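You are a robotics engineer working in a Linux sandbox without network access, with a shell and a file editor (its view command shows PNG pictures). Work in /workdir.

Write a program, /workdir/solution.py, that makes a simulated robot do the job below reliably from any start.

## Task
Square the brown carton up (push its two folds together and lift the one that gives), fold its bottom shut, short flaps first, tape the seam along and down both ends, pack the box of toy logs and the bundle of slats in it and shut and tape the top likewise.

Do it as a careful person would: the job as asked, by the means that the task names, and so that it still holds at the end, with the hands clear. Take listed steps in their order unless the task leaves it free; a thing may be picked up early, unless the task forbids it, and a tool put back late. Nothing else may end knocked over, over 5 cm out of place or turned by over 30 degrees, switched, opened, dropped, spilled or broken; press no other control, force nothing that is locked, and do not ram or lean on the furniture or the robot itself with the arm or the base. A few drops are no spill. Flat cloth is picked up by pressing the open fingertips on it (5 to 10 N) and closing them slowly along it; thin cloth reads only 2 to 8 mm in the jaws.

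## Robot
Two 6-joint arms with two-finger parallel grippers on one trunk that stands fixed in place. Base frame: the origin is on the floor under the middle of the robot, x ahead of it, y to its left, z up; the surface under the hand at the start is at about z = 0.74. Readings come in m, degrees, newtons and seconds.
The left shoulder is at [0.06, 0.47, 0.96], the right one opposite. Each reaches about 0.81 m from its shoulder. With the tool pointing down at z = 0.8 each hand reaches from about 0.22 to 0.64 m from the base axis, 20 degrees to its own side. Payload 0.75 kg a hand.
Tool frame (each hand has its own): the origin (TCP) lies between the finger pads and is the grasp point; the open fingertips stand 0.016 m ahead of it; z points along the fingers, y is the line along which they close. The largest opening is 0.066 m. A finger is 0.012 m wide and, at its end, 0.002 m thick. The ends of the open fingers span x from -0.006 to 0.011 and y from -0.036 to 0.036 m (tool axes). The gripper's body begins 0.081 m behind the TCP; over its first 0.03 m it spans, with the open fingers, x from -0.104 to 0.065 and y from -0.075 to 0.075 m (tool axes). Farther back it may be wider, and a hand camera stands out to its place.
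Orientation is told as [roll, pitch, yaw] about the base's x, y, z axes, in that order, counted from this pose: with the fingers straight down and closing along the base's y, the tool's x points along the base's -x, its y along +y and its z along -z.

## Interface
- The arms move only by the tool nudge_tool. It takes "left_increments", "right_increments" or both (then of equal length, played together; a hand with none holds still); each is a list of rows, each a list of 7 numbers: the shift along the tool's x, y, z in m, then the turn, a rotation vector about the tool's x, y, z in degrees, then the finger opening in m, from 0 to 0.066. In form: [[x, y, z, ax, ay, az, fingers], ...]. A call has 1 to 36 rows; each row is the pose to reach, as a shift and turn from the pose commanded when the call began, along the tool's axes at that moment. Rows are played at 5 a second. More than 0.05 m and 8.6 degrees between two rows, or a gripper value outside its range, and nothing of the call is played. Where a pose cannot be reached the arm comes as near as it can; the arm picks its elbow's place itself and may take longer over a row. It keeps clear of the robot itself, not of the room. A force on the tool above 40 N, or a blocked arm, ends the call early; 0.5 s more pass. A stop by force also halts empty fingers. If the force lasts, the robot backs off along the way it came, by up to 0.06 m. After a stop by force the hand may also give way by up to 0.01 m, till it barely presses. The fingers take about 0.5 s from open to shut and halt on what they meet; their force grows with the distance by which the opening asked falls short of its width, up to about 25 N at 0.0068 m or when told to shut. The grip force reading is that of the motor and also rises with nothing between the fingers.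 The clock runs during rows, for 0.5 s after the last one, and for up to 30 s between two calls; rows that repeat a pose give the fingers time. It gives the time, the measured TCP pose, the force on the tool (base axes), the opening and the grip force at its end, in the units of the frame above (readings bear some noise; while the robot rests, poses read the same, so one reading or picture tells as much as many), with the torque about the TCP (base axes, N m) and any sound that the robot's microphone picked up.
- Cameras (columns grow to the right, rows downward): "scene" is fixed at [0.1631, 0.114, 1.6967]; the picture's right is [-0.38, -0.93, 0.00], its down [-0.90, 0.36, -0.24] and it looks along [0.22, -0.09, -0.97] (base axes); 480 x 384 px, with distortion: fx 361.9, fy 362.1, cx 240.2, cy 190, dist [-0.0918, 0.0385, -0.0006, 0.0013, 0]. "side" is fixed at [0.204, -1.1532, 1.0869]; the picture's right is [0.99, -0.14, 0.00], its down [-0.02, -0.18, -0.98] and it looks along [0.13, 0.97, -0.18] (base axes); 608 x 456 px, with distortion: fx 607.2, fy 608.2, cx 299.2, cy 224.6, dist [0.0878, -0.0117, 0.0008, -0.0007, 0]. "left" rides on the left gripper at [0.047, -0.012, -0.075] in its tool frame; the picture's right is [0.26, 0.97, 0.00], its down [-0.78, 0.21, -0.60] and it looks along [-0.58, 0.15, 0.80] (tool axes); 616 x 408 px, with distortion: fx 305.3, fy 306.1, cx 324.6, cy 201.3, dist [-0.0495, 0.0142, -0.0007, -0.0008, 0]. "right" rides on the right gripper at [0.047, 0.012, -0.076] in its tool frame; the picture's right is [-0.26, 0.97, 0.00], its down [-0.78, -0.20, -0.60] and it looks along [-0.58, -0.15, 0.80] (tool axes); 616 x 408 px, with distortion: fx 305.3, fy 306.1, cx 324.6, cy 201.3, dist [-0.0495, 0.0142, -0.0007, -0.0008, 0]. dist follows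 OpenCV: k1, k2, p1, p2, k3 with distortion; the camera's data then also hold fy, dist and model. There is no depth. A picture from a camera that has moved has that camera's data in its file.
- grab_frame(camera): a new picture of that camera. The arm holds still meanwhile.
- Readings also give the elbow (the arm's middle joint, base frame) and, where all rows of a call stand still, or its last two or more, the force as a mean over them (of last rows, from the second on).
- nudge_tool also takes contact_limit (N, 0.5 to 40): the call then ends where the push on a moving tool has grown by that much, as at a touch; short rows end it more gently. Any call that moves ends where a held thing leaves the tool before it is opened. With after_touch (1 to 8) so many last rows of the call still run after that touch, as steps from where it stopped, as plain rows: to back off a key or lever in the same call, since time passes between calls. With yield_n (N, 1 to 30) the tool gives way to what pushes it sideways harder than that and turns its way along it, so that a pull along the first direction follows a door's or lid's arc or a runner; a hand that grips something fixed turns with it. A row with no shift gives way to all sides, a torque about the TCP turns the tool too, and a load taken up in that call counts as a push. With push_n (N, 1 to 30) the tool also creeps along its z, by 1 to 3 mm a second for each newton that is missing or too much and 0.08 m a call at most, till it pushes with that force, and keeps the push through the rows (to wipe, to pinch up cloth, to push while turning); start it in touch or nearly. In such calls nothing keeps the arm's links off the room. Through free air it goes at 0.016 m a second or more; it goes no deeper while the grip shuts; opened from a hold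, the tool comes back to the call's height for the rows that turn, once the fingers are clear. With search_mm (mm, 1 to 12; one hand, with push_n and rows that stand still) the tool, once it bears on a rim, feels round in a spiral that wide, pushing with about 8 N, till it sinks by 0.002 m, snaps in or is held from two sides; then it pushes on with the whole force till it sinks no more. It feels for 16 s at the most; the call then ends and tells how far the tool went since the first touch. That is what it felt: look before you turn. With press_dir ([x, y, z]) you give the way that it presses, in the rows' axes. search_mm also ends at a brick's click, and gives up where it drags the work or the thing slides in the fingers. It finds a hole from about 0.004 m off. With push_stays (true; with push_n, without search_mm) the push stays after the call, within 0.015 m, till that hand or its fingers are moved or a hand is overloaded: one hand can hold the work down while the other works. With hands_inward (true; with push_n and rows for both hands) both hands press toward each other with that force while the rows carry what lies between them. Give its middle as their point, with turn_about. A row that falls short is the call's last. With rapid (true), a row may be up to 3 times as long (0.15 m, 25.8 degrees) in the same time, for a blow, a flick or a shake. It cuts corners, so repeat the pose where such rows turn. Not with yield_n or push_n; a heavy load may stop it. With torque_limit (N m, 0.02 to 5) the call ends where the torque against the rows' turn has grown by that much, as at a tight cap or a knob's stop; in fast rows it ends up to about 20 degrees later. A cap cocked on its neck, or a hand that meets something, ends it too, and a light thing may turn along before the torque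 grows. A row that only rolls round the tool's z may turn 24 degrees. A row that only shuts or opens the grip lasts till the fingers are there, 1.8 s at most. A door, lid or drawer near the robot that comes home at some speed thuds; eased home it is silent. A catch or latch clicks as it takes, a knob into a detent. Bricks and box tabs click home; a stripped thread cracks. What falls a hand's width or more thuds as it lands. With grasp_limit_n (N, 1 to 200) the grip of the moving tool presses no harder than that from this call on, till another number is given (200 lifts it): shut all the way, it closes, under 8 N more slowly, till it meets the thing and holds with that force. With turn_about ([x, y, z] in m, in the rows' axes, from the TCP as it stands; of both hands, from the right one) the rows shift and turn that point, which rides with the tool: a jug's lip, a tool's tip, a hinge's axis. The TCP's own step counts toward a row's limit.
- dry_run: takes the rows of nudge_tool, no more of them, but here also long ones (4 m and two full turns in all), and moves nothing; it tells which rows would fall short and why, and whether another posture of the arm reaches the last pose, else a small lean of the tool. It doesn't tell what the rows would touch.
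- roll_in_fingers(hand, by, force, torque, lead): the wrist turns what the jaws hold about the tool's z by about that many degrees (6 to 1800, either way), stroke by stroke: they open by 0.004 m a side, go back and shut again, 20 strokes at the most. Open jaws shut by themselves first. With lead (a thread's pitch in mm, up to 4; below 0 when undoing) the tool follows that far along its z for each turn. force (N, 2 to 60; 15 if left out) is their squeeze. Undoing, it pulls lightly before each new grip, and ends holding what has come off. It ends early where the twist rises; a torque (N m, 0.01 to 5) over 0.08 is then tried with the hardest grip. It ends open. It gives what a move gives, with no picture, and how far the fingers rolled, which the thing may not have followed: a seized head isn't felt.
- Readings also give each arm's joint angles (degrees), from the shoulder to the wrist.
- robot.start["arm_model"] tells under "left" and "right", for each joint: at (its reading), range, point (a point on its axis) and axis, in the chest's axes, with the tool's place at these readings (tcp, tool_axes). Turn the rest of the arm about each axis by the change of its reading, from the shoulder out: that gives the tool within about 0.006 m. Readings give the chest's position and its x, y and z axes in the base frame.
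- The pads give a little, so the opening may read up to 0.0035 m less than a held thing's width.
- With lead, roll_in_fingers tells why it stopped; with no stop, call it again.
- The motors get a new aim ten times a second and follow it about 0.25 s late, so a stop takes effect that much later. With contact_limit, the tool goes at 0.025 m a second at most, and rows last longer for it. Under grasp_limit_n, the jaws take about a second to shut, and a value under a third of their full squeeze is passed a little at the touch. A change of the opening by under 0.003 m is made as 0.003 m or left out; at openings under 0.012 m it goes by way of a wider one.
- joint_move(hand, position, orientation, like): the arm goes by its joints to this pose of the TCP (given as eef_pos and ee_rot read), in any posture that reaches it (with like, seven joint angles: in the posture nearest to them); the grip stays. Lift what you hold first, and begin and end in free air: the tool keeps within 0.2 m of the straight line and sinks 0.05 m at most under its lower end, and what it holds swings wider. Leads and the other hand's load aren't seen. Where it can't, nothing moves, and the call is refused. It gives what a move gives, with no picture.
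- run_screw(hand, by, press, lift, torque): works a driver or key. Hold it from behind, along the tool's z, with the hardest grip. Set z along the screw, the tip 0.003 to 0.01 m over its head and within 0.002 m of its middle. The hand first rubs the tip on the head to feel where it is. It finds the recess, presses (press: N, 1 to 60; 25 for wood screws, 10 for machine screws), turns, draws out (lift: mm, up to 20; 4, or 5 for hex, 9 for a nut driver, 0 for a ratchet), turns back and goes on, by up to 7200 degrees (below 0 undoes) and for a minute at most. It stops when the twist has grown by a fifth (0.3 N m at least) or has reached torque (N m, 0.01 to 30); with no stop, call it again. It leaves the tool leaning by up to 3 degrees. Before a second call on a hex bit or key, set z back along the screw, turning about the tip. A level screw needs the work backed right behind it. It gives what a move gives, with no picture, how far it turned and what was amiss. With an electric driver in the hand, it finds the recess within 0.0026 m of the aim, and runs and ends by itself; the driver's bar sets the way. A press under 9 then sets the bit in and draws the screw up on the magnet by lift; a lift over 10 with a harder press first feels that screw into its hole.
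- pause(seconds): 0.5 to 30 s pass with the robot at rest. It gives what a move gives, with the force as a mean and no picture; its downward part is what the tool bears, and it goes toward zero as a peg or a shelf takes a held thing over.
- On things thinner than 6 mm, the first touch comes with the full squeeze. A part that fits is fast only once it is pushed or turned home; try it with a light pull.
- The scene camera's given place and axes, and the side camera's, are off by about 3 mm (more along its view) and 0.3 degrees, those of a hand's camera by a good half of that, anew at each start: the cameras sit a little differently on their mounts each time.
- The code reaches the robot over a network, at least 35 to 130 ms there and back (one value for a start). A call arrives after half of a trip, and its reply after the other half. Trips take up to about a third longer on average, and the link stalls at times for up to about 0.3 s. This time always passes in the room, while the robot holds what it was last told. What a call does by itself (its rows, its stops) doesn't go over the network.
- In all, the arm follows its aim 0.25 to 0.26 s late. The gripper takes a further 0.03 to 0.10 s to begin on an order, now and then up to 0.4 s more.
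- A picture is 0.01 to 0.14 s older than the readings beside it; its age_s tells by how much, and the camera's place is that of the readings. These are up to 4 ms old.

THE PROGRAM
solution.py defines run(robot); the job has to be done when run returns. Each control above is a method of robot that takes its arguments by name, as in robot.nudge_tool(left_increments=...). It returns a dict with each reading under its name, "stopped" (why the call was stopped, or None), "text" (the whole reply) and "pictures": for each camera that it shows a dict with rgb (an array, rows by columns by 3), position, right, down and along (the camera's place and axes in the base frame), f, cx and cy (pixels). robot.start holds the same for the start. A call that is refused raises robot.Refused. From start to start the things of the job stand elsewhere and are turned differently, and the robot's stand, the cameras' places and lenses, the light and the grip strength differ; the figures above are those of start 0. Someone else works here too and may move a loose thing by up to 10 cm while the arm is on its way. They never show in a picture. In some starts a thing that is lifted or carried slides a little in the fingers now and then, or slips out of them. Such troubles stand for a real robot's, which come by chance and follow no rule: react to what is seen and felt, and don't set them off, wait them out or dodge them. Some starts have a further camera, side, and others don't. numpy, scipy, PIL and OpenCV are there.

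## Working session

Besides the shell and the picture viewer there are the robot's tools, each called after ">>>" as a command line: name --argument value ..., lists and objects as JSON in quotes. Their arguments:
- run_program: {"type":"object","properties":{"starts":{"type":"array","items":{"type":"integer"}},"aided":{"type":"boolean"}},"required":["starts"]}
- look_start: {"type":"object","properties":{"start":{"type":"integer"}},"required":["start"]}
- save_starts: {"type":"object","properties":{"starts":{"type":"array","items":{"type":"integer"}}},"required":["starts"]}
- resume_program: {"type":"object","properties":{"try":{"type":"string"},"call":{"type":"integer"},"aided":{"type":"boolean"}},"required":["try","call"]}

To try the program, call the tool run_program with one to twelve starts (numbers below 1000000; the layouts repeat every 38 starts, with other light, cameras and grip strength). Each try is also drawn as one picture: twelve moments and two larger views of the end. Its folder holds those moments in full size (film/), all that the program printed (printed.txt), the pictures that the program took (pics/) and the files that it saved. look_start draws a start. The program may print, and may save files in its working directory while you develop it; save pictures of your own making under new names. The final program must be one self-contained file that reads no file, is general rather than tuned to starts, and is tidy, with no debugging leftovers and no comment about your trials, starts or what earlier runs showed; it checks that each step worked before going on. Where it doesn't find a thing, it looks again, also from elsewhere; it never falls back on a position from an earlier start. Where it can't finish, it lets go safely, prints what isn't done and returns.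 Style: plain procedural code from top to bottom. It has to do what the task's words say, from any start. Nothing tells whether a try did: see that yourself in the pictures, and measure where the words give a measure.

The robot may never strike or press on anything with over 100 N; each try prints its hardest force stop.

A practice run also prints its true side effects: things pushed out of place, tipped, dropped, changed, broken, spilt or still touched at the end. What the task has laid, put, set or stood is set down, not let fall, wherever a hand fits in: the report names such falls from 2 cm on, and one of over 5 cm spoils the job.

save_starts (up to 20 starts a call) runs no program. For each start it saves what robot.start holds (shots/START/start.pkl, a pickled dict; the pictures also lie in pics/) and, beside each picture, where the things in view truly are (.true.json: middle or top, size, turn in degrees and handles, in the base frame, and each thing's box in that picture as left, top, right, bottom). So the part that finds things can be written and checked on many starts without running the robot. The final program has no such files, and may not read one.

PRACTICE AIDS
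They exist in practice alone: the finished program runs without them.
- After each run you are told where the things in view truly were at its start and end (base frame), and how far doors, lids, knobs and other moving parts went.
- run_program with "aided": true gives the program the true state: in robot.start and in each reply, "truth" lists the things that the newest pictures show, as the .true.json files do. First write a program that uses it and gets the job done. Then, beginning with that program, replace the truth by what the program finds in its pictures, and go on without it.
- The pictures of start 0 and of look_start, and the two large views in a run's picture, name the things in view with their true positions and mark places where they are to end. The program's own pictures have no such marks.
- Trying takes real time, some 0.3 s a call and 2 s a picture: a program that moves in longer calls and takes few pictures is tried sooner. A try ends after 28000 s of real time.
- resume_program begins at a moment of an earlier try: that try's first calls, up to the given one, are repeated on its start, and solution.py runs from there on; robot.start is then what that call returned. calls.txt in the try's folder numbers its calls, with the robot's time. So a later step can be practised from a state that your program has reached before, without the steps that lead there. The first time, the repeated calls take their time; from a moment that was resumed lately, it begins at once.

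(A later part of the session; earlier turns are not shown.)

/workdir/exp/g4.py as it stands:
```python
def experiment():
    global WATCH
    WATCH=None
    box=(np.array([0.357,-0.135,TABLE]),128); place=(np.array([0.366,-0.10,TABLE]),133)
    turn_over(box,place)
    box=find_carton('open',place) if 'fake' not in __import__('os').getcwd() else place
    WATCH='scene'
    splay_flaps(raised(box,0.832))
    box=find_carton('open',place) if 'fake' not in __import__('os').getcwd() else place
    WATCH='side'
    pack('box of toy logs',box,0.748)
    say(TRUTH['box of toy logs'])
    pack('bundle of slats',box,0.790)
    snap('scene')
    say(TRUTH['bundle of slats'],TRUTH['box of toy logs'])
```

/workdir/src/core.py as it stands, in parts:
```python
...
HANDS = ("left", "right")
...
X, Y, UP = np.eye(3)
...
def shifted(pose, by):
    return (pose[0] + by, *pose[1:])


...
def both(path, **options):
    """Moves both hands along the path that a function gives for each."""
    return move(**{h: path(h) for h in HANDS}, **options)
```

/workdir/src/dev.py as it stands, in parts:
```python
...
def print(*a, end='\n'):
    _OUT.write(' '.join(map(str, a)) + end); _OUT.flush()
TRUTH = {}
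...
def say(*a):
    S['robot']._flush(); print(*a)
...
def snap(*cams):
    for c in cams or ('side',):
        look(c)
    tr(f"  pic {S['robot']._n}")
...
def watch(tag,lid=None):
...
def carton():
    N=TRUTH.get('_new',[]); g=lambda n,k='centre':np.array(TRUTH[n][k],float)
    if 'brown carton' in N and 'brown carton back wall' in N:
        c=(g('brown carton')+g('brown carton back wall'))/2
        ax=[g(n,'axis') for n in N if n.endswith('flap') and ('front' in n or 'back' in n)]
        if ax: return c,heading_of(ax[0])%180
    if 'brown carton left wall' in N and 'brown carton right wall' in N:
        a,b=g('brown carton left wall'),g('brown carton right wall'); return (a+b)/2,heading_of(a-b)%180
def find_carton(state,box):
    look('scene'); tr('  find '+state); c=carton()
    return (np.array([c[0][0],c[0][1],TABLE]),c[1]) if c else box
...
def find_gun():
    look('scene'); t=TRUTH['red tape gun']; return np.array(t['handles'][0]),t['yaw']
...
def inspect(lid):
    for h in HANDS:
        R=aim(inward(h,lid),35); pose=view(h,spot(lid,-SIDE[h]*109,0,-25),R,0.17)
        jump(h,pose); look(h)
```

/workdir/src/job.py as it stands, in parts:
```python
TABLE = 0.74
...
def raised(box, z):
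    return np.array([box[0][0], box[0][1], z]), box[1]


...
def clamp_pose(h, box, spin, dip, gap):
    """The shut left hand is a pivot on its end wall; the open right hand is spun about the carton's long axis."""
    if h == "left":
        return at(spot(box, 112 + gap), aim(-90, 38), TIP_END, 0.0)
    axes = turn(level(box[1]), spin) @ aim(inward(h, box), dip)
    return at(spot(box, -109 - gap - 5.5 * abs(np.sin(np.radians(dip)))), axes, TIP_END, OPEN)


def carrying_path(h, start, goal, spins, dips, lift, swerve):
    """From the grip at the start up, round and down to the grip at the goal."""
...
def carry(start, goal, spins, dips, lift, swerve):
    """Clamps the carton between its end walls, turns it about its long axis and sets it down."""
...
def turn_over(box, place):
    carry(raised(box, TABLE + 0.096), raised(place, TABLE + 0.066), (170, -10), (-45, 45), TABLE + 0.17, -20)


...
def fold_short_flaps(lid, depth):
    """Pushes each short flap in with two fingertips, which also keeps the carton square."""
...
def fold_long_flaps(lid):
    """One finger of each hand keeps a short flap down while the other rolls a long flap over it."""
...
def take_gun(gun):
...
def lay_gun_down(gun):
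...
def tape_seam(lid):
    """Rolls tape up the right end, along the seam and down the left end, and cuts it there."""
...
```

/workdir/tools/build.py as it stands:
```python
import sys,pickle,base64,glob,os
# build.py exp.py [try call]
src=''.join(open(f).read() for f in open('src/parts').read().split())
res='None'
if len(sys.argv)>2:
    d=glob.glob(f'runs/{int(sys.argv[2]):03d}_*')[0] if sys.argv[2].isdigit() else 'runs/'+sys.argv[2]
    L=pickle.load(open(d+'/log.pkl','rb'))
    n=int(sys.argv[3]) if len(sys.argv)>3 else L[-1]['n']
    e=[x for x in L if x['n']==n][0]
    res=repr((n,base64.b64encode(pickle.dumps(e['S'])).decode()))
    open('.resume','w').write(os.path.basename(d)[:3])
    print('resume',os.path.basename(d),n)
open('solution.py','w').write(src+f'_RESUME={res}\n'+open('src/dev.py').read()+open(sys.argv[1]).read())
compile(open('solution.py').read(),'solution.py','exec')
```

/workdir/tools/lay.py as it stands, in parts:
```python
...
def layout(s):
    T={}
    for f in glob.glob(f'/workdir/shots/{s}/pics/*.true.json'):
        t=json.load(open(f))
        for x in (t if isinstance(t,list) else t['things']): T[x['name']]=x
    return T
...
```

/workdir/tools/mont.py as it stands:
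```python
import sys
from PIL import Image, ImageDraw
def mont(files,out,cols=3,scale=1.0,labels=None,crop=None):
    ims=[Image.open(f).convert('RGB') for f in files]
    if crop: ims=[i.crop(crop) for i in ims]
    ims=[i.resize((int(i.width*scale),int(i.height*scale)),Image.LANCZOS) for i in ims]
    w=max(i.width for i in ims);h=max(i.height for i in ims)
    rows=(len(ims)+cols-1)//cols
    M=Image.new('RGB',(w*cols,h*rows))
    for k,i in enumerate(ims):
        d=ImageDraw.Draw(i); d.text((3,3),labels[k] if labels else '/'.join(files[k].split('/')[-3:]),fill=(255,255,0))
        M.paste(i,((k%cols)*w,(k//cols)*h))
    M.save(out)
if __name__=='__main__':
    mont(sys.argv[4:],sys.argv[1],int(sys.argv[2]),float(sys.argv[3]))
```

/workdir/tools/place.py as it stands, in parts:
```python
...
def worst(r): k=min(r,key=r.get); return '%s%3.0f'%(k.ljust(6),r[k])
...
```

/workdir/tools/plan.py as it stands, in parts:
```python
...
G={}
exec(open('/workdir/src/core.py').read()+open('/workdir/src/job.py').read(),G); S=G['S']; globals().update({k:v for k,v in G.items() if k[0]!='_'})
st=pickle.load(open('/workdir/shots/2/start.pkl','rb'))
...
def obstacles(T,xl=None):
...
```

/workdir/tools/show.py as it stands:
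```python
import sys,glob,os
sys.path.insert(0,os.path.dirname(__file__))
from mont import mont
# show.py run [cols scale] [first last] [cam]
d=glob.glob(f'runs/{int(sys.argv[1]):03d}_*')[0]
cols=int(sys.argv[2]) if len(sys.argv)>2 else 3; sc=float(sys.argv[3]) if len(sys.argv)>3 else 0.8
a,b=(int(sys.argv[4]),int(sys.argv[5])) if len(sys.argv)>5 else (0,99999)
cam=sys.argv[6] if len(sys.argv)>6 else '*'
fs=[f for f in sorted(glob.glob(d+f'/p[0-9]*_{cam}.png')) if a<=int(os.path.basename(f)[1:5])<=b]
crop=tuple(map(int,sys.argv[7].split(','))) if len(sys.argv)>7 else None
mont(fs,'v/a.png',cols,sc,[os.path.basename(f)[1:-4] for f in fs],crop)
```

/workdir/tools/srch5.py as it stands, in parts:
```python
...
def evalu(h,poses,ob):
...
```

View /workdir/v/a.png

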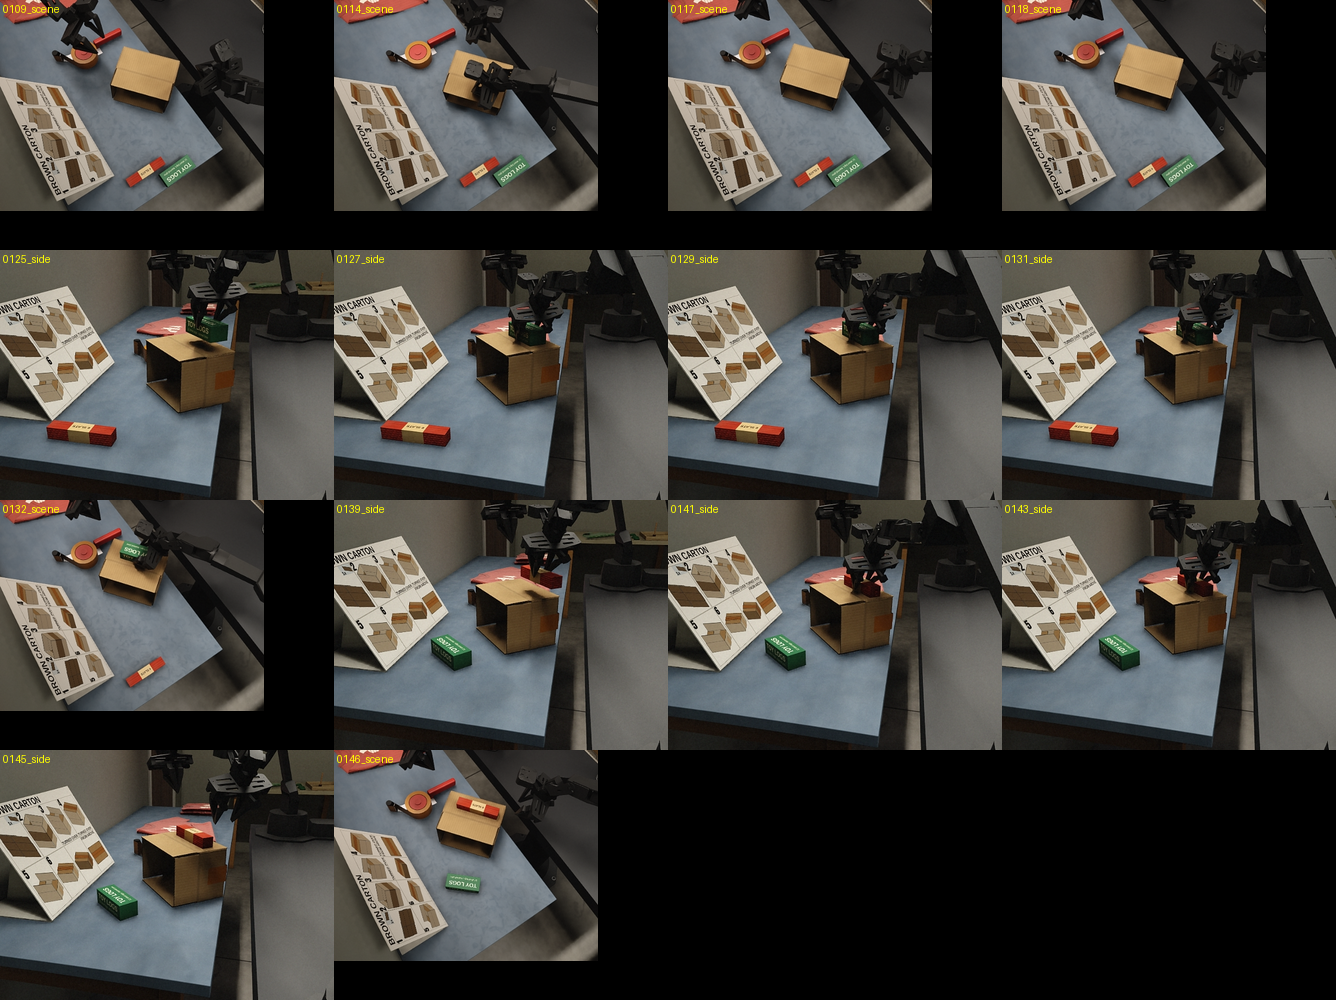

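```bash
cd /workdir && head -9 runs/057_start2/log.txt; cat > exp/g2.py <<'E'
def experiment():
    global WATCH
    WATCH='side'
    start=(np.array([0.357,-0.135,TABLE+0.096]),128); goal=(np.array([0.366,-0.10,TABLE+0.066]),133)
    path = {h: carrying_path(h, start, goal, (170,-10), (-45,45), TABLE+0.17, -20) for h in HANDS}
    for k in range(2,14,2):
        both(lambda h: path[h][k:k+2], step=0.012, swing=5); watch('k%d'%k)
        N=TRUTH['_new']; g=lambda n:np.array(TRUTH[n]['centre'])
        c=(g('brown carton left wall')+g('brown carton right wall'))/2
        t=[n for n in N if n.endswith('top flap') and ('left' in n or 'right' in n)]
        if t:
            w=t[0].replace('top flap','wall'); d=g(t[0])-g(w); a=np.degrees(np.arctan2(np.hypot(d[0],d[1]),-d[2])); say('   turned',round(a),'hand',15*k)
E
python3 tools/build.py exp/g2.py 57 103 && python3 tools/fake.py
```

```text
#99 t199 | l [271 -18 1022] e[-2 -1 13] a1.2 F[0 -1 4] w66.1
#100 t202 | r [447 -256 1010] e[-2 0 6] a1.2 F[-12 -2 -2] w66.1
#101 t204 | l [271 -17 849] e[-2 0 0] a0.3 F[1 -2 3] w0.0 | r [448 -255 845] e[-1 1 1] a0.1 F[3 1 4] w66.1
#102 t206 | l [289 -42 841] e[-7 4 -8] a1.4 F[-14 22  6] w0.0 | r [437 -241 844] e[10 -14  0] a2.2 F[20 -10 -4] w66.1
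#103 t208 | l [287 -44 913] e[-9  3 -11] a2.0 F[-9 13 -6] w0.0 | r [436 -242 915] e[9 -15 -3] a2.2 F[6 -11 -5] w66.1
#104 t214 | l [326 -7 909] e[-1  7 -14] a1.9 F[1 7 -6] w0.0 | r [418 -238 915] e[13 -17  4] a2.8 F[-2 -18  6] w66.1
#105 t219 | l [289 -16 917] e[-9 1 -6] a1.8 F[0 -1 -4] w0.0 | r [451 -197 921] e[12 -16 -3] a2.0 F[22 -5 -2] w66.1
#106 t224 | l [287 -16 812] e[-11  1 -7] a1.9 F[-12 17  7] w0.0 | r [451 -194 826] e[12 -12  6] a1.8 F[9 -10  9] w65.9
#107 t225 | l [273 10 819] e[0 0 0] a0.2 F[5 -6 -5] w0.0 | r [464 -207 820] e[0 1 0] a0.1 F[-11 -2  2] w66.1
resume 057_start2 103
fake time 13 ok
left [ 51.  19. 100.  71.  28. -98.] [ 54.  22. 105.  74.  32. -94.]
right [   5.   25.   75.   49.   74. -129.] [ 19.  44. 114.  90. 102.   2.]
```

>>> resume_program --try "057_start2" --call 103 --aided true

```text
start 2: the program ran to its end; ended at 223 s after 12 calls; force stops 0; side effects: order carton right is still touched; order carton left is still touched; order carton right top is still touched; picture: runs/058_start2/film.png
truly, at the start (base frame, m): brown carton middle [0.437, -0.01, 0.742], turned -90.0 degrees; box of toy logs middle [0.446, 0.238, 0.761], turned 2.0 degrees; brown carton inside top [0.397, -0.01, 0.813], turned -90.0 degrees; bundle of slats middle [0.542, 0.18, 0.755], turned 0.0 degrees; brown carton front bottom flap middle [0.356, -0.01, 0.742], turned to 0.0 degrees (shut 90.0, open 0.0); brown carton left bottom flap middle [0.36, 0.025, 0.748], turned to 0.0 degrees (shut 90.0, open 0.0); brown carton back bottom flap middle [0.356, -0.15, 0.751], turned to 0.0 degrees (shut 90.0, open 0.0); brown carton left wall middle [0.437, 0.025, 0.748], turned to 2.0 degrees (shut 90.0, open 0.0); brown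 carton back wall middle [0.437, -0.15, 0.751], turned to 178.0 degrees (shut 90.0, open 0.0); brown carton left top flap middle [0.514, 0.025, 0.748], turned to 0.0 degrees (shut 90.0, open 0.0); brown carton front top flap middle [0.518, -0.01, 0.742], turned to 0.0 degrees (shut 90.0, open 0.0); brown carton back top flap middle [0.518, -0.15, 0.751], turned to 0.0 degrees (shut 90.0, open 0.0); red tape gun middle [0.456, -0.364, 0.769], turned 0.0 degrees; carton leaflet middle [0.741, -0.08, 0.873], turned -90.0 degrees
truly, at the end (base frame, m): brown carton middle [0.375, -0.093, 0.811], turned -50.0 degrees; box of toy logs middle [0.446, 0.238, 0.761], turned 2.0 degrees; brown carton inside top [0.321, -0.141, 0.85], turned -50.0 degrees; bundle of slats middle [0.542, 0.18, 0.755], turned 0.0 degrees; brown carton right top flap middle [0.465, -0.161, 0.906], turned to 5.6 degrees (shut 90.0, open 0.0); brown carton left wall middle [0.279, -0.038, 0.88], turned to 91.0 degrees (shut 90.0, open 0.0); brown carton left top flap middle [0.332, 0.0, 0.922], turned to 1.3 degrees (shut 90.0, open 0.0); brown carton right wall middle [0.415, -0.202, 0.864], turned to 91.0 degrees (shut 90.0, open 0.0); brown carton left bottom flap middle [0.273, -0.087, 0.855], turned to 89.8 degrees (shut 90.0, open 0.0); brown carton right bottom flap middle [0.365, -0.196, 0.843], turned to 89.8 degrees (shut 90.0, open 0.0); brown carton back top flap middle [0.374, -0.107, 0.976], turned to -0.2 degrees (shut 90.0, open 0.0); brown carton back wall middle [0.319, -0.148, 0.932], turned to 89.0 degrees (shut 90.0, open 0.0); brown carton back bottom flap middle [0.302, -0.157, 0.877], turned to 90.1 degrees (shut 90.0, open 0.0); brown carton front top flap middle [0.43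, -0.052, 0.856], turned to 1.1 degrees (shut 90.0, open 0.0); brown carton front bottom flap middle [0.331, -0.13, 0.816], turned to 90.1 degrees (shut 90.0, open 0.0); red tape gun middle [0.458, -0.361, 0.769], turned -1.0 degrees
truly, parts that move: brown carton front bottom flap turns from 90 (shut) to 0 (open) degrees: 0 at the start, 0 to 90.2 on the way, 90.1 at the end; brown carton left bottom flap turns from 90 (shut) to 0 (open) degrees: 0 at the start, 0 to 89.9 on the way, 89.8 at the end; brown carton back bottom flap turns from 90 (shut) to 0 (open) degrees: 0 at the start, 0 to 90.2 on the way, 90.1 at the end; brown carton left wall turns from 90 (shut) to 0 (open) degrees: 2 at the start, 2 to 91 on the way, 91 at the end; brown carton back wall turns from 90 (shut) to 0 (open) degrees: 178 at the start, 89 to 178 on the way, 89 at the end; brown carton left top flap turns from 90 (shut) to 0 (open) degrees: 0 at the start, 0 to 1.3 on the way, 1.3 at the end; brown carton front top flap turns from 90 (shut) to 0 (open) degrees: 0 at the start, 0 to 1.3 on the way, 1.1 at the end; brown carton back top flap turns from 90 (shut) to 0 (open) degrees: 0 at the start, -0.2 to 0 on the way, -0.2 at the end
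```

```bash
cd /workdir && cat runs/058_start2/log.txt; python3 tools/show.py 58 3 1.4 0 999 side 230,40,520,320
```

```text
#104 t211 | l [304 -28 914] e[-6 4 -9] a1.6 F[-2 5 -4] w0.0 | r [424 -248 912] e[12 -16 -1] a2.5 F[11 -15  2] w66.1
  pic 105 k2 ft=1 lw=91 | C[ 357 -136  924] y117
   turned 26 hand 30
#106 t213 | l [320 -15 913] e[-2  6 -10] a1.5 F[0 5 -3] w0.0 | r [419 -245 912] e[15 -16  2] a3.1 F[1 -15  4] w66.1
  pic 107 k4 ft=1 lw=91 | C[ 355 -131  920] y112
   turned 56 hand 60
#108 t216 | l [325 -6 909] e[-2  8 -14] a1.8 F[0 8 -7] w0.0 | r [418 -238 915] e[13 -16  4] a2.7 F[-1 -17  6] w66.1
  pic 109 k6 ft=1 lw=91 | C[ 352 -126  911] y111
   turned 86 hand 90
#110 t218 | l [318 -5 911] e[-4  5 -13] a2.0 F[2 4 -5] w0.0 | r [426 -229 916] e[11 -17  0] a2.6 F[-3 -16  3] w66.1
  pic 111 k8 ft=1 lw=91 | C[ 353 -124  890] y117
   turned 115 hand 120
#112 t220 | l [306 -7 912] e[-5  4 -11] a1.9 F[2 3 -4] w0.0 | r [438 -215 920] e[11 -17 -1] a1.9 F[6 -12 -3] w66.1
  pic 113 k10 ft=1 lw=91 | C[ 365 -114  881] y123
   turned 145 hand 150
#114 t223 | l [289 -17 916] e[-9 0 -7] a1.8 F[-1 1 -3] w0.0 | r [449 -199 921] e[11 -17 -3] a2.2 F[21 -6 -2] w66.1
  pic 115 k12 rt=5 lt=1 ft=1 lw=91 | C[ 349 -119  871] y130
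   turned 127 hand 180
```

View /workdir/v/a.png

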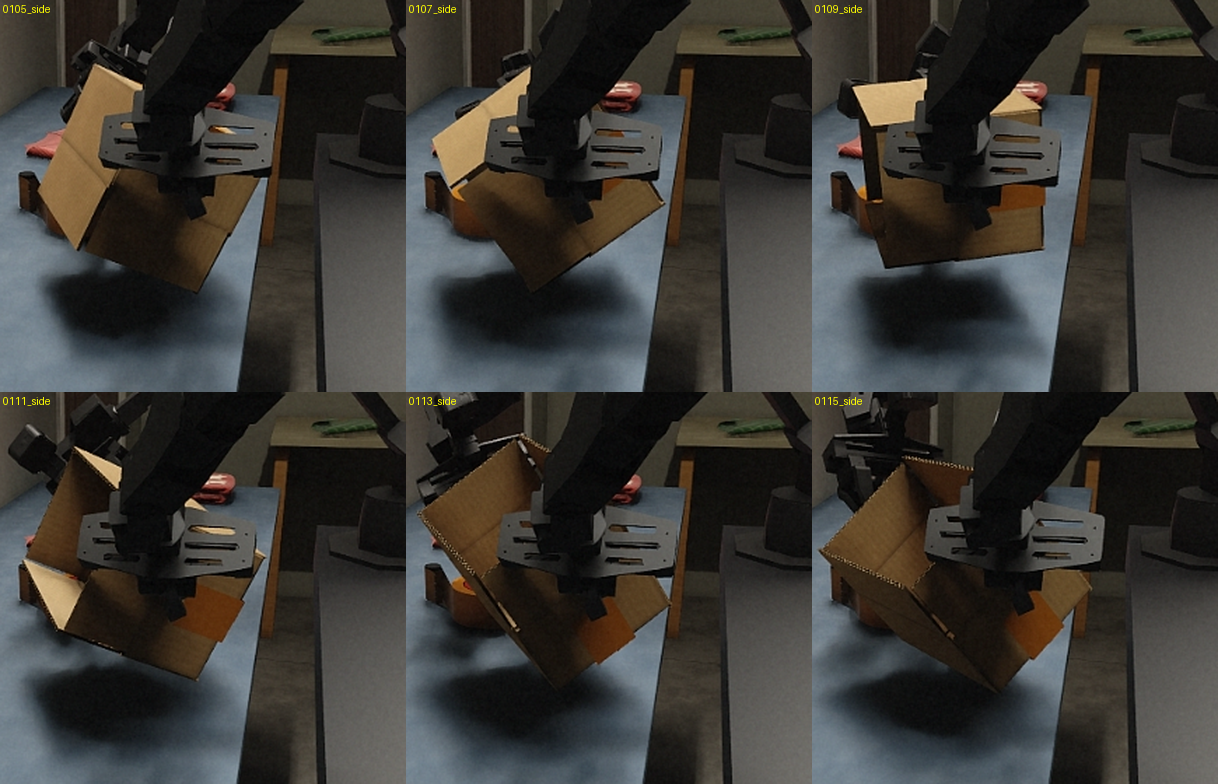

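```bash
cd /workdir && cat > tools/srch9.py <<'E'
from srch5 import *
T=layout(2); ob=obstacles(T,0.6)
B=lambda x,y,z,a:(np.array([x,y,z]),a)
cases=[(B(.36,-.132,.856,128),B(.366,-.10,.786,133)),(B(.395,-.125,.856,130),B(.395,-.095,.786,133))]
for sw,lift in ((0,.925),(-10,.925),(-20,.925)):
    o=f'sw {sw} lift {lift}'
    for h in HANDS:
        res=[]
        for s0,d0,d1 in (itertools.product((170,180),(25,35,45),(35,45)) if h=='right' else [(0,0,0)]):
            spins=(s0,s0-180); dips=(-d0,d1); worst=None
            for st,go in cases:
                ready=clamp_pose(h,st,spins[0],dips[0],25); end=clamp_pose(h,go,spins[1],dips[1],30)
                r=evalu(h,[shifted(ready,UP*.12),ready]+G['carrying_path'](h,st,go,spins,dips,lift,sw)+[end,shifted(end,UP*.12)],ob)
                if not r: worst=None; break
                if worst is None or r[0]<worst[0]: worst=r
            if worst: res.append((worst[0],s0,d0,d1,*worst[1].values()))
        res.sort(key=lambda r:-r[0]); o+=f'\n   {h[0]} {res[:6]}'
    print(o)
E
cd tools && python3 srch9.py
```

```text
sw 0 lift 0.925
   l [(19, 0, 0, 0, 28, 26, 19, 54, 166, 80)]
   r [(6, 170, 45, 35, 8, 74, 206, 44, 49, 6), (3, 170, 35, 35, 2, 84, 257, 44, 13, 9), (1, 180, 45, 35, 1, 86, 252, 49, 9, 21)]
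sw -10 lift 0.925
   l [(19, 0, 0, 0, 28, 26, 19, 54, 166, 80)]
   r [(9, 180, 45, 45, 6, 83, 238, 68, 22, 31), (8, 170, 35, 45, 12, 72, 207, 63, 66, 8), (8, 170, 45, 45, 14, 72, 196, 63, 69, 8), (7, 180, 35, 35, 5, 90, 245, 49, 30, 21), (7, 180, 35, 45, 4, 84, 247, 68, 20, 25), (7, 180, 45, 35, 5, 82, 235, 49, 32, 21)]
sw -20 lift 0.925
   l [(19, 0, 0, 0, 28, 26, 19, 54, 166, 80)]
   r [(11, 180, 35, 45, 17, 79, 185, 68, 67, 11), (11, 180, 45, 45, 17, 76, 175, 68, 67, 11), (8, 170, 35, 45, 21, 72, 184, 63, 90, 8), (8, 170, 45, 45, 21, 72, 173, 63, 91, 8), (7, 180, 35, 35, 5, 85, 217, 49, 32, 21), (7, 180, 45, 35, 5, 77, 207, 49, 32, 21)]
```

```bash
cd /workdir && python3 - <<'E'
s=open('src/job.py').read()
s=s.replace("carry(raised(box, TABLE + 0.096), raised(place, TABLE + 0.066), (170, -10), (-45, 45), TABLE + 0.17, -20)","carry(raised(box, TABLE + 0.118), raised(place, TABLE + 0.047), (180, 0), (-40, 48), TABLE + 0.195, -18)")
open('src/job.py','w').write(s)
s=open('exp/g4.py').read()
s=s.replace("WATCH=None","WATCH='side'").replace("    WATCH='scene'\n","    assert 'fake' in __import__('os').getcwd() or carton()[0][2]<0.795\n    WATCH='scene'\n")
open('exp/g4.py','w').write(s)
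E
python3 tools/build.py exp/g4.py 51 98 && python3 tools/fake.py
```

```text
resume 051_start2 98
fake time 96 ok
left [  37.   -3.   52.  -62.   23. -146.] [ 69.  60. 117. 117.  53.  96.]
right [   8.   14.   54.   34.   65. -128.] [ 35.  51. 112.  81. 106.  67.]
```

>>> resume_program --try "051_start2" --call 98 --aided true

```text
start 2: the program ran to its end; ended at 295 s after 52 calls; force stops 0; side effects: none; picture: runs/059_start2/film.png
truly, at the start (base frame, m): brown carton middle [0.437, -0.01, 0.742], turned -90.0 degrees; box of toy logs middle [0.446, 0.238, 0.761], turned 2.0 degrees; brown carton inside top [0.397, -0.01, 0.813], turned -90.0 degrees; bundle of slats middle [0.542, 0.18, 0.755], turned 0.0 degrees; brown carton front bottom flap middle [0.356, -0.01, 0.742], turned to 0.0 degrees (shut 90.0, open 0.0); brown carton left bottom flap middle [0.36, 0.025, 0.748], turned to 0.0 degrees (shut 90.0, open 0.0); brown carton back bottom flap middle [0.356, -0.15, 0.751], turned to 0.0 degrees (shut 90.0, open 0.0); brown carton left wall middle [0.437, 0.025, 0.748], turned to 2.0 degrees (shut 90.0, open 0.0); brown carton back wall middle [0.437, -0.15, 0.751], turned to 178.0 degrees (shut 90.0, open 0.0); brown carton left top flap middle [0.514, 0.025, 0.748], turned to 0.0 degrees (shut 90.0, open 0.0); brown carton front top flap middle [0.518, -0.01, 0.742], turned to 0.0 degrees (shut 90.0, open 0.0); brown carton back top flap middle [0.518, -0.15, 0.751], turned to 0.0 degrees (shut 90.0, open 0.0); red tape gun middle [0.456, -0.364, 0.769], turned 0.0 degrees; carton leaflet middle [0.741, -0.08, 0.873], turned -90.0 degrees
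truly, at the end (base frame, m): brown carton middle [0.416, -0.051, 0.787], turned -48.0 degrees; box of toy logs middle [0.377, -0.115, 0.768], turned -47.0 degrees; brown carton inside top [0.363, -0.099, 0.748], turned -48.0 degrees; bundle of slats middle [0.377, -0.115, 0.804], turned -48.0 degrees; brown carton left top flap middle [0.291, -0.019, 0.865], turned to 1.2 degrees (shut 90.0, open 0.0); brown carton back top flap middle [0.3, -0.151, 0.868], turned to -14.6 degrees (shut 90.0, open 0.0); brown carton front top flap middle [0.423, -0.046, 0.868], turned to -13.5 degrees (shut 90.0, open 0.0); brown carton right top flap middle [0.433, -0.178, 0.865], turned to -0.0 degrees (shut 90.0, open 0.0); brown carton left wall middle [0.291, -0.018, 0.787], turned to 90.9 degrees (shut 90.0, open 0.0); brown carton back wall middle [0.307, -0.145, 0.787], turned to 89.1 degrees (shut 90.0, open 0.0); brown carton left bottom flap middle [0.314, -0.045, 0.745], turned to 89.7 degrees (shut 90.0, open 0.0); brown carton right wall middle [0.432, -0.178, 0.787], turned to 90.9 degrees (shut 90.0, open 0.0); red tape gun middle [0.458, -0.361, 0.769], turned -1.0 degrees; brown carton back bottom flap middle [0.334, -0.121, 0.742], turned to 90.0 degrees (shut 90.0, open 0.0); brown carton front bottom flap middle [0.39, -0.075, 0.742], turned to 90.1 degrees (shut 90.0, open 0.0); brown carton right bottom flap middle [0.409, -0.151, 0.745], turned to 89.8 degrees (shut 90.0, open 0.0)
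truly, parts that move: brown carton front bottom flap turns from 90 (shut) to 0 (open) degrees: 0 at the start, 0 to 90.2 on the way, 90.1 at the end; brown carton left bottom flap turns from 90 (shut) to 0 (open) degrees: 0 at the start, 0 to 89.9 on the way, 89.7 at the end; brown carton back bottom flap turns from 90 (shut) to 0 (open) degrees: 0 at the start, 0 to 90.2 on the way, 90 at the end; brown carton left wall turns from 90 (shut) to 0 (open) degrees: 2 at the start, 2 to 91 on the way, 90.9 at the end; brown carton back wall turns from 90 (shut) to 0 (open) degrees: 178 at the start, 89.1 to 178 on the way, 89.1 at the end; brown carton left top flap turns from 90 (shut) to 0 (open) degrees: 0 at the start, 0 to 2.1 on the way, 1.2 at the end; brown carton front top flap turns from 90 (shut) to 0 (open) degrees: 0 at the start, -33.4 to 1.3 on the way, -13.5 at the end; brown carton back top flap turns from 90 (shut) to 0 (open) degrees: 0 at the start, -35.7 to 0 on the way, -14.6 at the end
```

```bash
cd /workdir && tail -n +4 runs/059_start2/log.txt; python3 tools/show.py 59 5 0.45 105 999
```

```text
#102 t206 | l [287 -42 864] e[-8 4 -7] a1.7 F[-14 24  4] w0.0 | r [437 -240 865] e[9 -14  0] a1.7 F[20 -11 -2] w66.1
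  pic 103 clamped ft=1 lw=91 | C[ 364 -134  856] y126
#104 t209 | l [287 -44 938] e[-9  2 -11] a2.3 F[-10 15 -6] w0.0 | r [436 -243 938] e[8 -17 -3] a1.9 F[7 -12 -5] w66.1
  pic 105 lifted ft=1 lw=91 | C[ 362 -136  930] y126
#106 t214 | l [320 -11 939] e[-3 5 -9] a1.9 F[-1 6 -2] w0.0 | r [422 -237 936] e[12 -18  1] a2.8 F[-1 -18  3] w66.1
  pic 107 half ft=1 lw=91 | C[ 369 -121  938] y114
#108 t220 | l [289 -17 944] e[-9 0 -5] a1.6 F[-1 0 -2] w0.0 | r [452 -196 946] e[12 -17 -4] a2.0 F[23 -5 -1] w66.1
  pic 109 turned lt=2 ft=1 lw=91 | C[ 363 -109  922] y133
#110 t225 | l [285 -17 797] e[-12  0 -4] a2.0 F[-13 19  9] w0.0 | r [450 -193 800] e[11 -14 -2] a1.7 F[4 -12  3] w66.1
#111 t227 | l [272  9 800] e[0 -1 -1] a0.2 F[5 -6 -6] w0.0 | r [465 -206 802] e[-1 1 0] a0.2 F[-12 -3  2] w66.1
#112 t229 | l [261 21 999] e[-1 0 -1] a0.2 F[0 1 -5] w0.0 | r [475 -219 1001] e[-1 -1 -1] a0.2 F[-1 1 -4] w66.1
  find open lt=1 lw=91 | C[ 362 -104  787] y134
#114 t232 | l [291  43 1005] e[-1 2 5] a0.8 F[-2 8 -3] w0.0
#115 t233 | r [434 -248 994] e[3 1 -5] a0.8 F[13 3 1] w66.1
#116 t236 | l [395 -66 903] e[1 -1 2] a0.3 F[1 -3 3] w0.0 | r [328 -141 903] e[-1 1 1] a0.4 F[2 0 4] w0.0
#117 t240 | l [428 -34 896] e[-6 -7 5] a1.2 F[-1 -12  5] w0.0 | r [290 -179 894] e[2 3 3] a1.0 F[12 11 0] w0.0
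  pic 118 splay bt=-36 ft=-33 lt=1 lw=91 | C[ 361 -104  787] y133
#119 t241 | l [403 -57 902] e[0 0 -1] a0.2 F[-7 13 -1] w0.0 | r [319 -151 904] e[-1 0 1] a0.2 F[-7 -6 0] w0.0
#120 t244 | l [272  77 1008] e[2 -1 0] a0.0 F[4 -8 1] w0.0 | r [453 -287 1008] e[0 0 0] a0.4 F[-12 -2 -3] w0.0
  find open lt=1 bt=-15 ft=-14 lw=91 | C[ 362 -104  787] y132
#123 t246 | l [270  79 1006] e[0 0 -1] a0.2 F[3 -6 0] w65.9
#124 t247 | l [415 253 954] e[1 -4 9] a1.5 F[0 -1 3] w65.9
#125 t249 | l [445 238 831] e[0 0 1] a0.3 F[-7 5 3] w65.9
#126 t251 | l [444 240 779] e[-2 2 -1] a0.4 F[-2 2 3] w65.9
#127 t253 | l [444 240 779] e[-1 2 -1] a0.4 F[-3 3 3] w50.6
#128 t259 | l [339 -76 958] e[0 2 -3] a0.4 F[-6 13 -4] w50.6
  pic 129 over box lt=1 ft=-14 bt=-15 lw=91 | C[ 362 -104  787] y132
#130 t263 | l [375 -116 810] e[0 2 -3] a0.2 F[1 -4 1] w50.6
  pic 131 entering ft=-14 bt=-15 lt=1 lw=91 | C[ 362 -104  787] y132
#132 t265 | l [377 -118 794] e[2 0 9] a0.8 F[-1 4 9] w50.6
  pic 133 in box ft=-14 bt=-16 lt=1 lw=91 | C[ 364 -102  787] y131
#134 t270 | l [286 -20 971] e[1 -1 0] a0.1 F[5 -11  1] w66.1
  pic 135 packed lt=1 bt=-15 ft=-14 lw=91 | C[362 -98 787] y131
{'name': 'box of toy logs', 'centre': [0.377, -0.115, 0.768], 'size': [0.125, 0.052, 0.042], 'yaw': -47.0, 'tilt': 0, 'foot_top_z': [0.747, 0.789]}
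#137 t271 | l [286 -20 971] e[1 -1 0] a0.1 F[4 -12  1] w66.1
#138 t272 | l [510 197 943] e[1 -3 12] a1.5 F[2 -2 4] w66.1
#139 t274 | l [541 181 818] e[0 1 -1] a0.2 F[-8 5 3] w66.1
#140 t276 | l [543 180 769] e[1 0 1] a0.3 F[-8 5 3] w66.1
#141 t278 | l [543 180 768] e[2 0 0] a0.4 F[-8 7 3] w31.5
#142 t285 | l [339 -76 960] e[0 2 -1] a0.3 F[-6 12 -3] w31.5
  pic 143 over box lt=1 bt=-15 ft=-14 lw=91 | C[362 -98 787] y131
#144 t288 | l [375 -117 841] e[0 1 -2] a0.2 F[2 -3 3] w31.5
  pic 145 entering bt=-15 ft=-14 lt=1 lw=91 | C[362 -98 787] y131
#146 t290 | l [377 -118 819] e[1 0 4] a0.6 F[2 -3 5] w31.5
  pic 147 in box ft=-14 bt=-15 lt=1 lw=91 | C[362 -98 787] y131
#148 t295 | l [286 -20 972] e[1 -1 1] a0.2 F[3 -11  0] w47.5
  pic 149 packed lt=1 bt=-15 ft=-14 lw=91 | C[362 -98 787] y131
  pic 150 lt=1 bt=-15 ft=-14 lw=91 | C[362 -98 787] y131
{'name': 'bundle of slats', 'centre': [0.377, -0.115, 0.804], 'size': [0.15, 0.032, 0.03], 'yaw': -48.0, 'tilt': 0, 'foot_top_z': [0.789, 0.82]} {'name': 'box of toy logs', 'centre': [0.377, -0.115, 0.768], 'size': [0.125, 0.052, 0.042], 'yaw': -47.0, 'tilt': 0, 'foot_top_z': [0.747, 0.789]}
```

View /workdir/v/a.png

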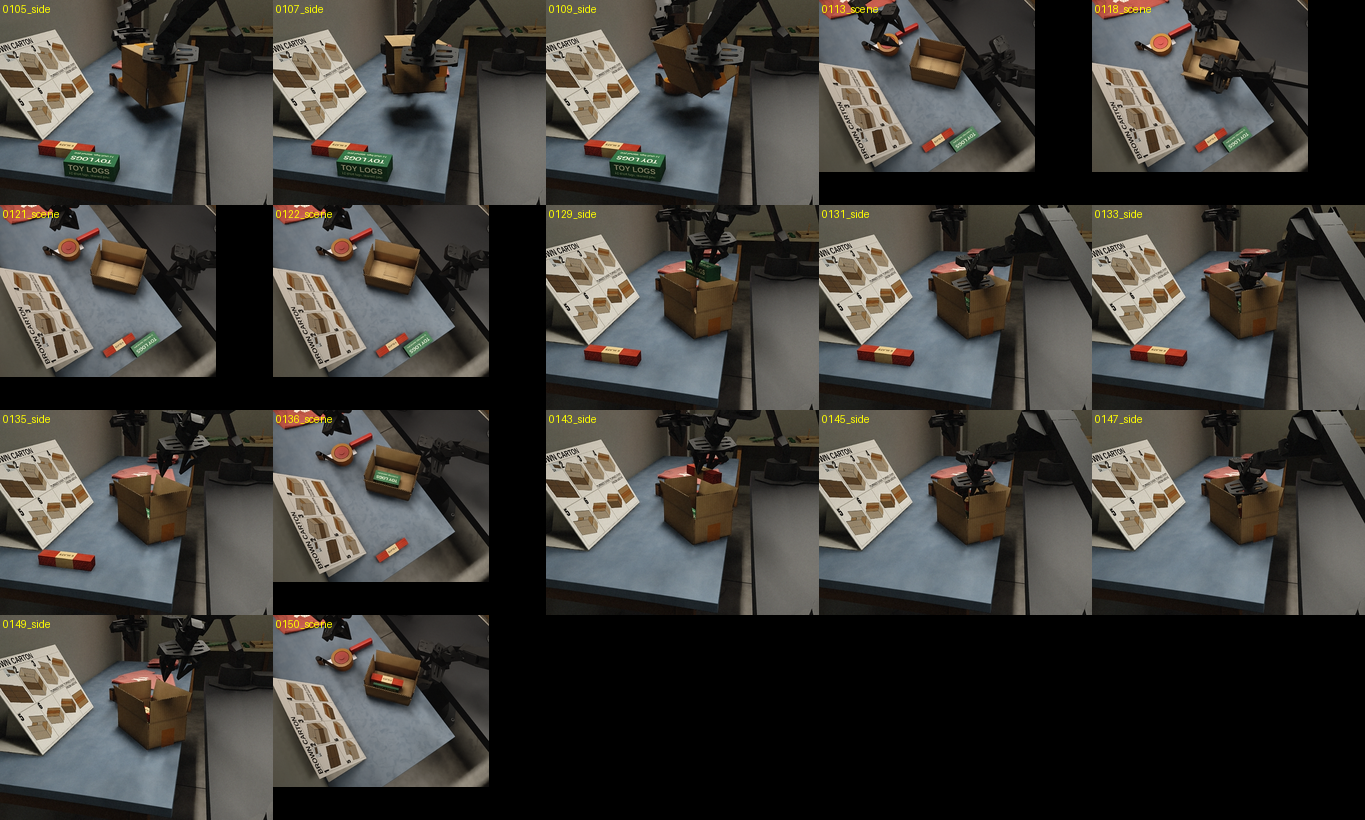

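```bash
cd /workdir && cat > exp/g5.py <<'E'
def experiment():
    global WATCH
    WATCH='side'
    box=(np.array([0.362,-0.098,TABLE]),131)
    lid=raised(box,0.832)
    fold_short_flaps(lid,3)
    fold_long_flaps(lid)
    gun=find_gun()
    take_gun(gun)
    lid=raised(find_carton("shut", box), 0.834)
    tape_seam(lid)
    lay_gun_down(gun)
    snap('scene','side')
    inspect(lid)
E
python3 tools/build.py exp/g5.py 59 150 && python3 tools/fake.py
```

```text
resume 059_start2 150
FAST JOINT left 197 [ 63.  23. 101. -34.  11.  37.] [ 61.  24. 100. -10.  10.   9.]
FAST JOINT left 197 [ 61.  24. 100. -10.  10.   9.] [ 59.  25.  99.  14.  12. -19.]
fake time 135 ok
left [ 48.   4.  76. -73. -36. -84.] [ 79.  44. 128.  48.  50.  85.]
right [  -5.  -22.   63. -139.   12. -148.] [ 93.  55. 144.  92. 102.  70.]
```

>>> resume_program --try "059_start2" --call 150 --aided true

```text
start 2: the program ran to its end; ended at 431 s after 73 calls; force stops 0; side effects: none; picture: runs/060_start2/film.png
truly, at the start (base frame, m): brown carton middle [0.437, -0.01, 0.742], turned -90.0 degrees; box of toy logs middle [0.446, 0.238, 0.761], turned 2.0 degrees; brown carton inside top [0.397, -0.01, 0.813], turned -90.0 degrees; bundle of slats middle [0.542, 0.18, 0.755], turned 0.0 degrees; brown carton front bottom flap middle [0.356, -0.01, 0.742], turned to 0.0 degrees (shut 90.0, open 0.0); brown carton left bottom flap middle [0.36, 0.025, 0.748], turned to 0.0 degrees (shut 90.0, open 0.0); brown carton back bottom flap middle [0.356, -0.15, 0.751], turned to 0.0 degrees (shut 90.0, open 0.0); brown carton left wall middle [0.437, 0.025, 0.748], turned to 2.0 degrees (shut 90.0, open 0.0); brown carton back wall middle [0.437, -0.15, 0.751],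 turned to 178.0 degrees (shut 90.0, open 0.0); brown carton left top flap middle [0.514, 0.025, 0.748], turned to 0.0 degrees (shut 90.0, open 0.0); brown carton front top flap middle [0.518, -0.01, 0.742], turned to 0.0 degrees (shut 90.0, open 0.0); brown carton back top flap middle [0.518, -0.15, 0.751], turned to 0.0 degrees (shut 90.0, open 0.0); red tape gun middle [0.456, -0.364, 0.769], turned 0.0 degrees; carton leaflet middle [0.741, -0.08, 0.873], turned -90.0 degrees
truly, at the end (base frame, m): brown carton middle [0.36, 0.019, 0.787], turned -60.0 degrees; brown carton left top flap middle [0.261, 0.045, 0.829], turned to 89.6 degrees (shut 90.0, open 0.0); brown carton back top flap middle [0.266, -0.034, 0.833], turned to 89.5 degrees (shut 90.0, open 0.0); brown carton front top flap middle [0.329, 0.001, 0.833], turned to 89.6 degrees (shut 90.0, open 0.0); brown carton left wall middle [0.243, 0.076, 0.787], turned to 90.9 degrees (shut 90.0, open 0.0); brown carton right top flap middle [0.334, -0.078, 0.829], turned to 89.6 degrees (shut 90.0, open 0.0); brown carton back wall middle [0.235, -0.052, 0.787], turned to 89.1 degrees (shut 90.0, open 0.0); red tape gun middle [0.465, -0.358, 0.769], turned -2.0 degrees; brown carton left bottom flap middle [0.261, 0.045, 0.745], turned to 89.7 degrees (shut 90.0, open 0.0); brown carton back bottom flap middle [0.266, -0.034, 0.742], turned to 90.0 degrees (shut 90.0, open 0.0); brown carton front bottom flap middle [0.329, 0.001, 0.742], turned to 90.0 degrees (shut 90.0, open 0.0); brown carton right wall middle [0.351, -0.109, 0.787], turned to 90.9 degrees (shut 90.0, open 0.0)
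truly, parts that move: brown carton front bottom flap turns from 90 (shut) to 0 (open) degrees: 0 at the start, 0 to 90.2 on the way, 90 at the end; brown carton left bottom flap turns from 90 (shut) to 0 (open) degrees: 0 at the start, 0 to 89.9 on the way, 89.7 at the end; brown carton back bottom flap turns from 90 (shut) to 0 (open) degrees: 0 at the start, 0 to 90.2 on the way, 90 at the end; brown carton left wall turns from 90 (shut) to 0 (open) degrees: 2 at the start, 2 to 91 on the way, 90.9 at the end; brown carton back wall turns from 90 (shut) to 0 (open) degrees: 178 at the start, 89.1 to 178 on the way, 89.1 at the end; brown carton left top flap turns from 90 (shut) to 0 (open) degrees: 0 at the start, 0 to 96.9 on the way, 89.6 at the end; brown carton front top flap turns from 90 (shut) to 0 (open) degrees: 0 at the start, -33.4 to 90.3 on the way, 89.6 at the end; brown carton back top flap turns from 90 (shut) to 0 (open) degrees: 0 at the start, -35.7 to 90.4 on the way, 89.5 at the end
```

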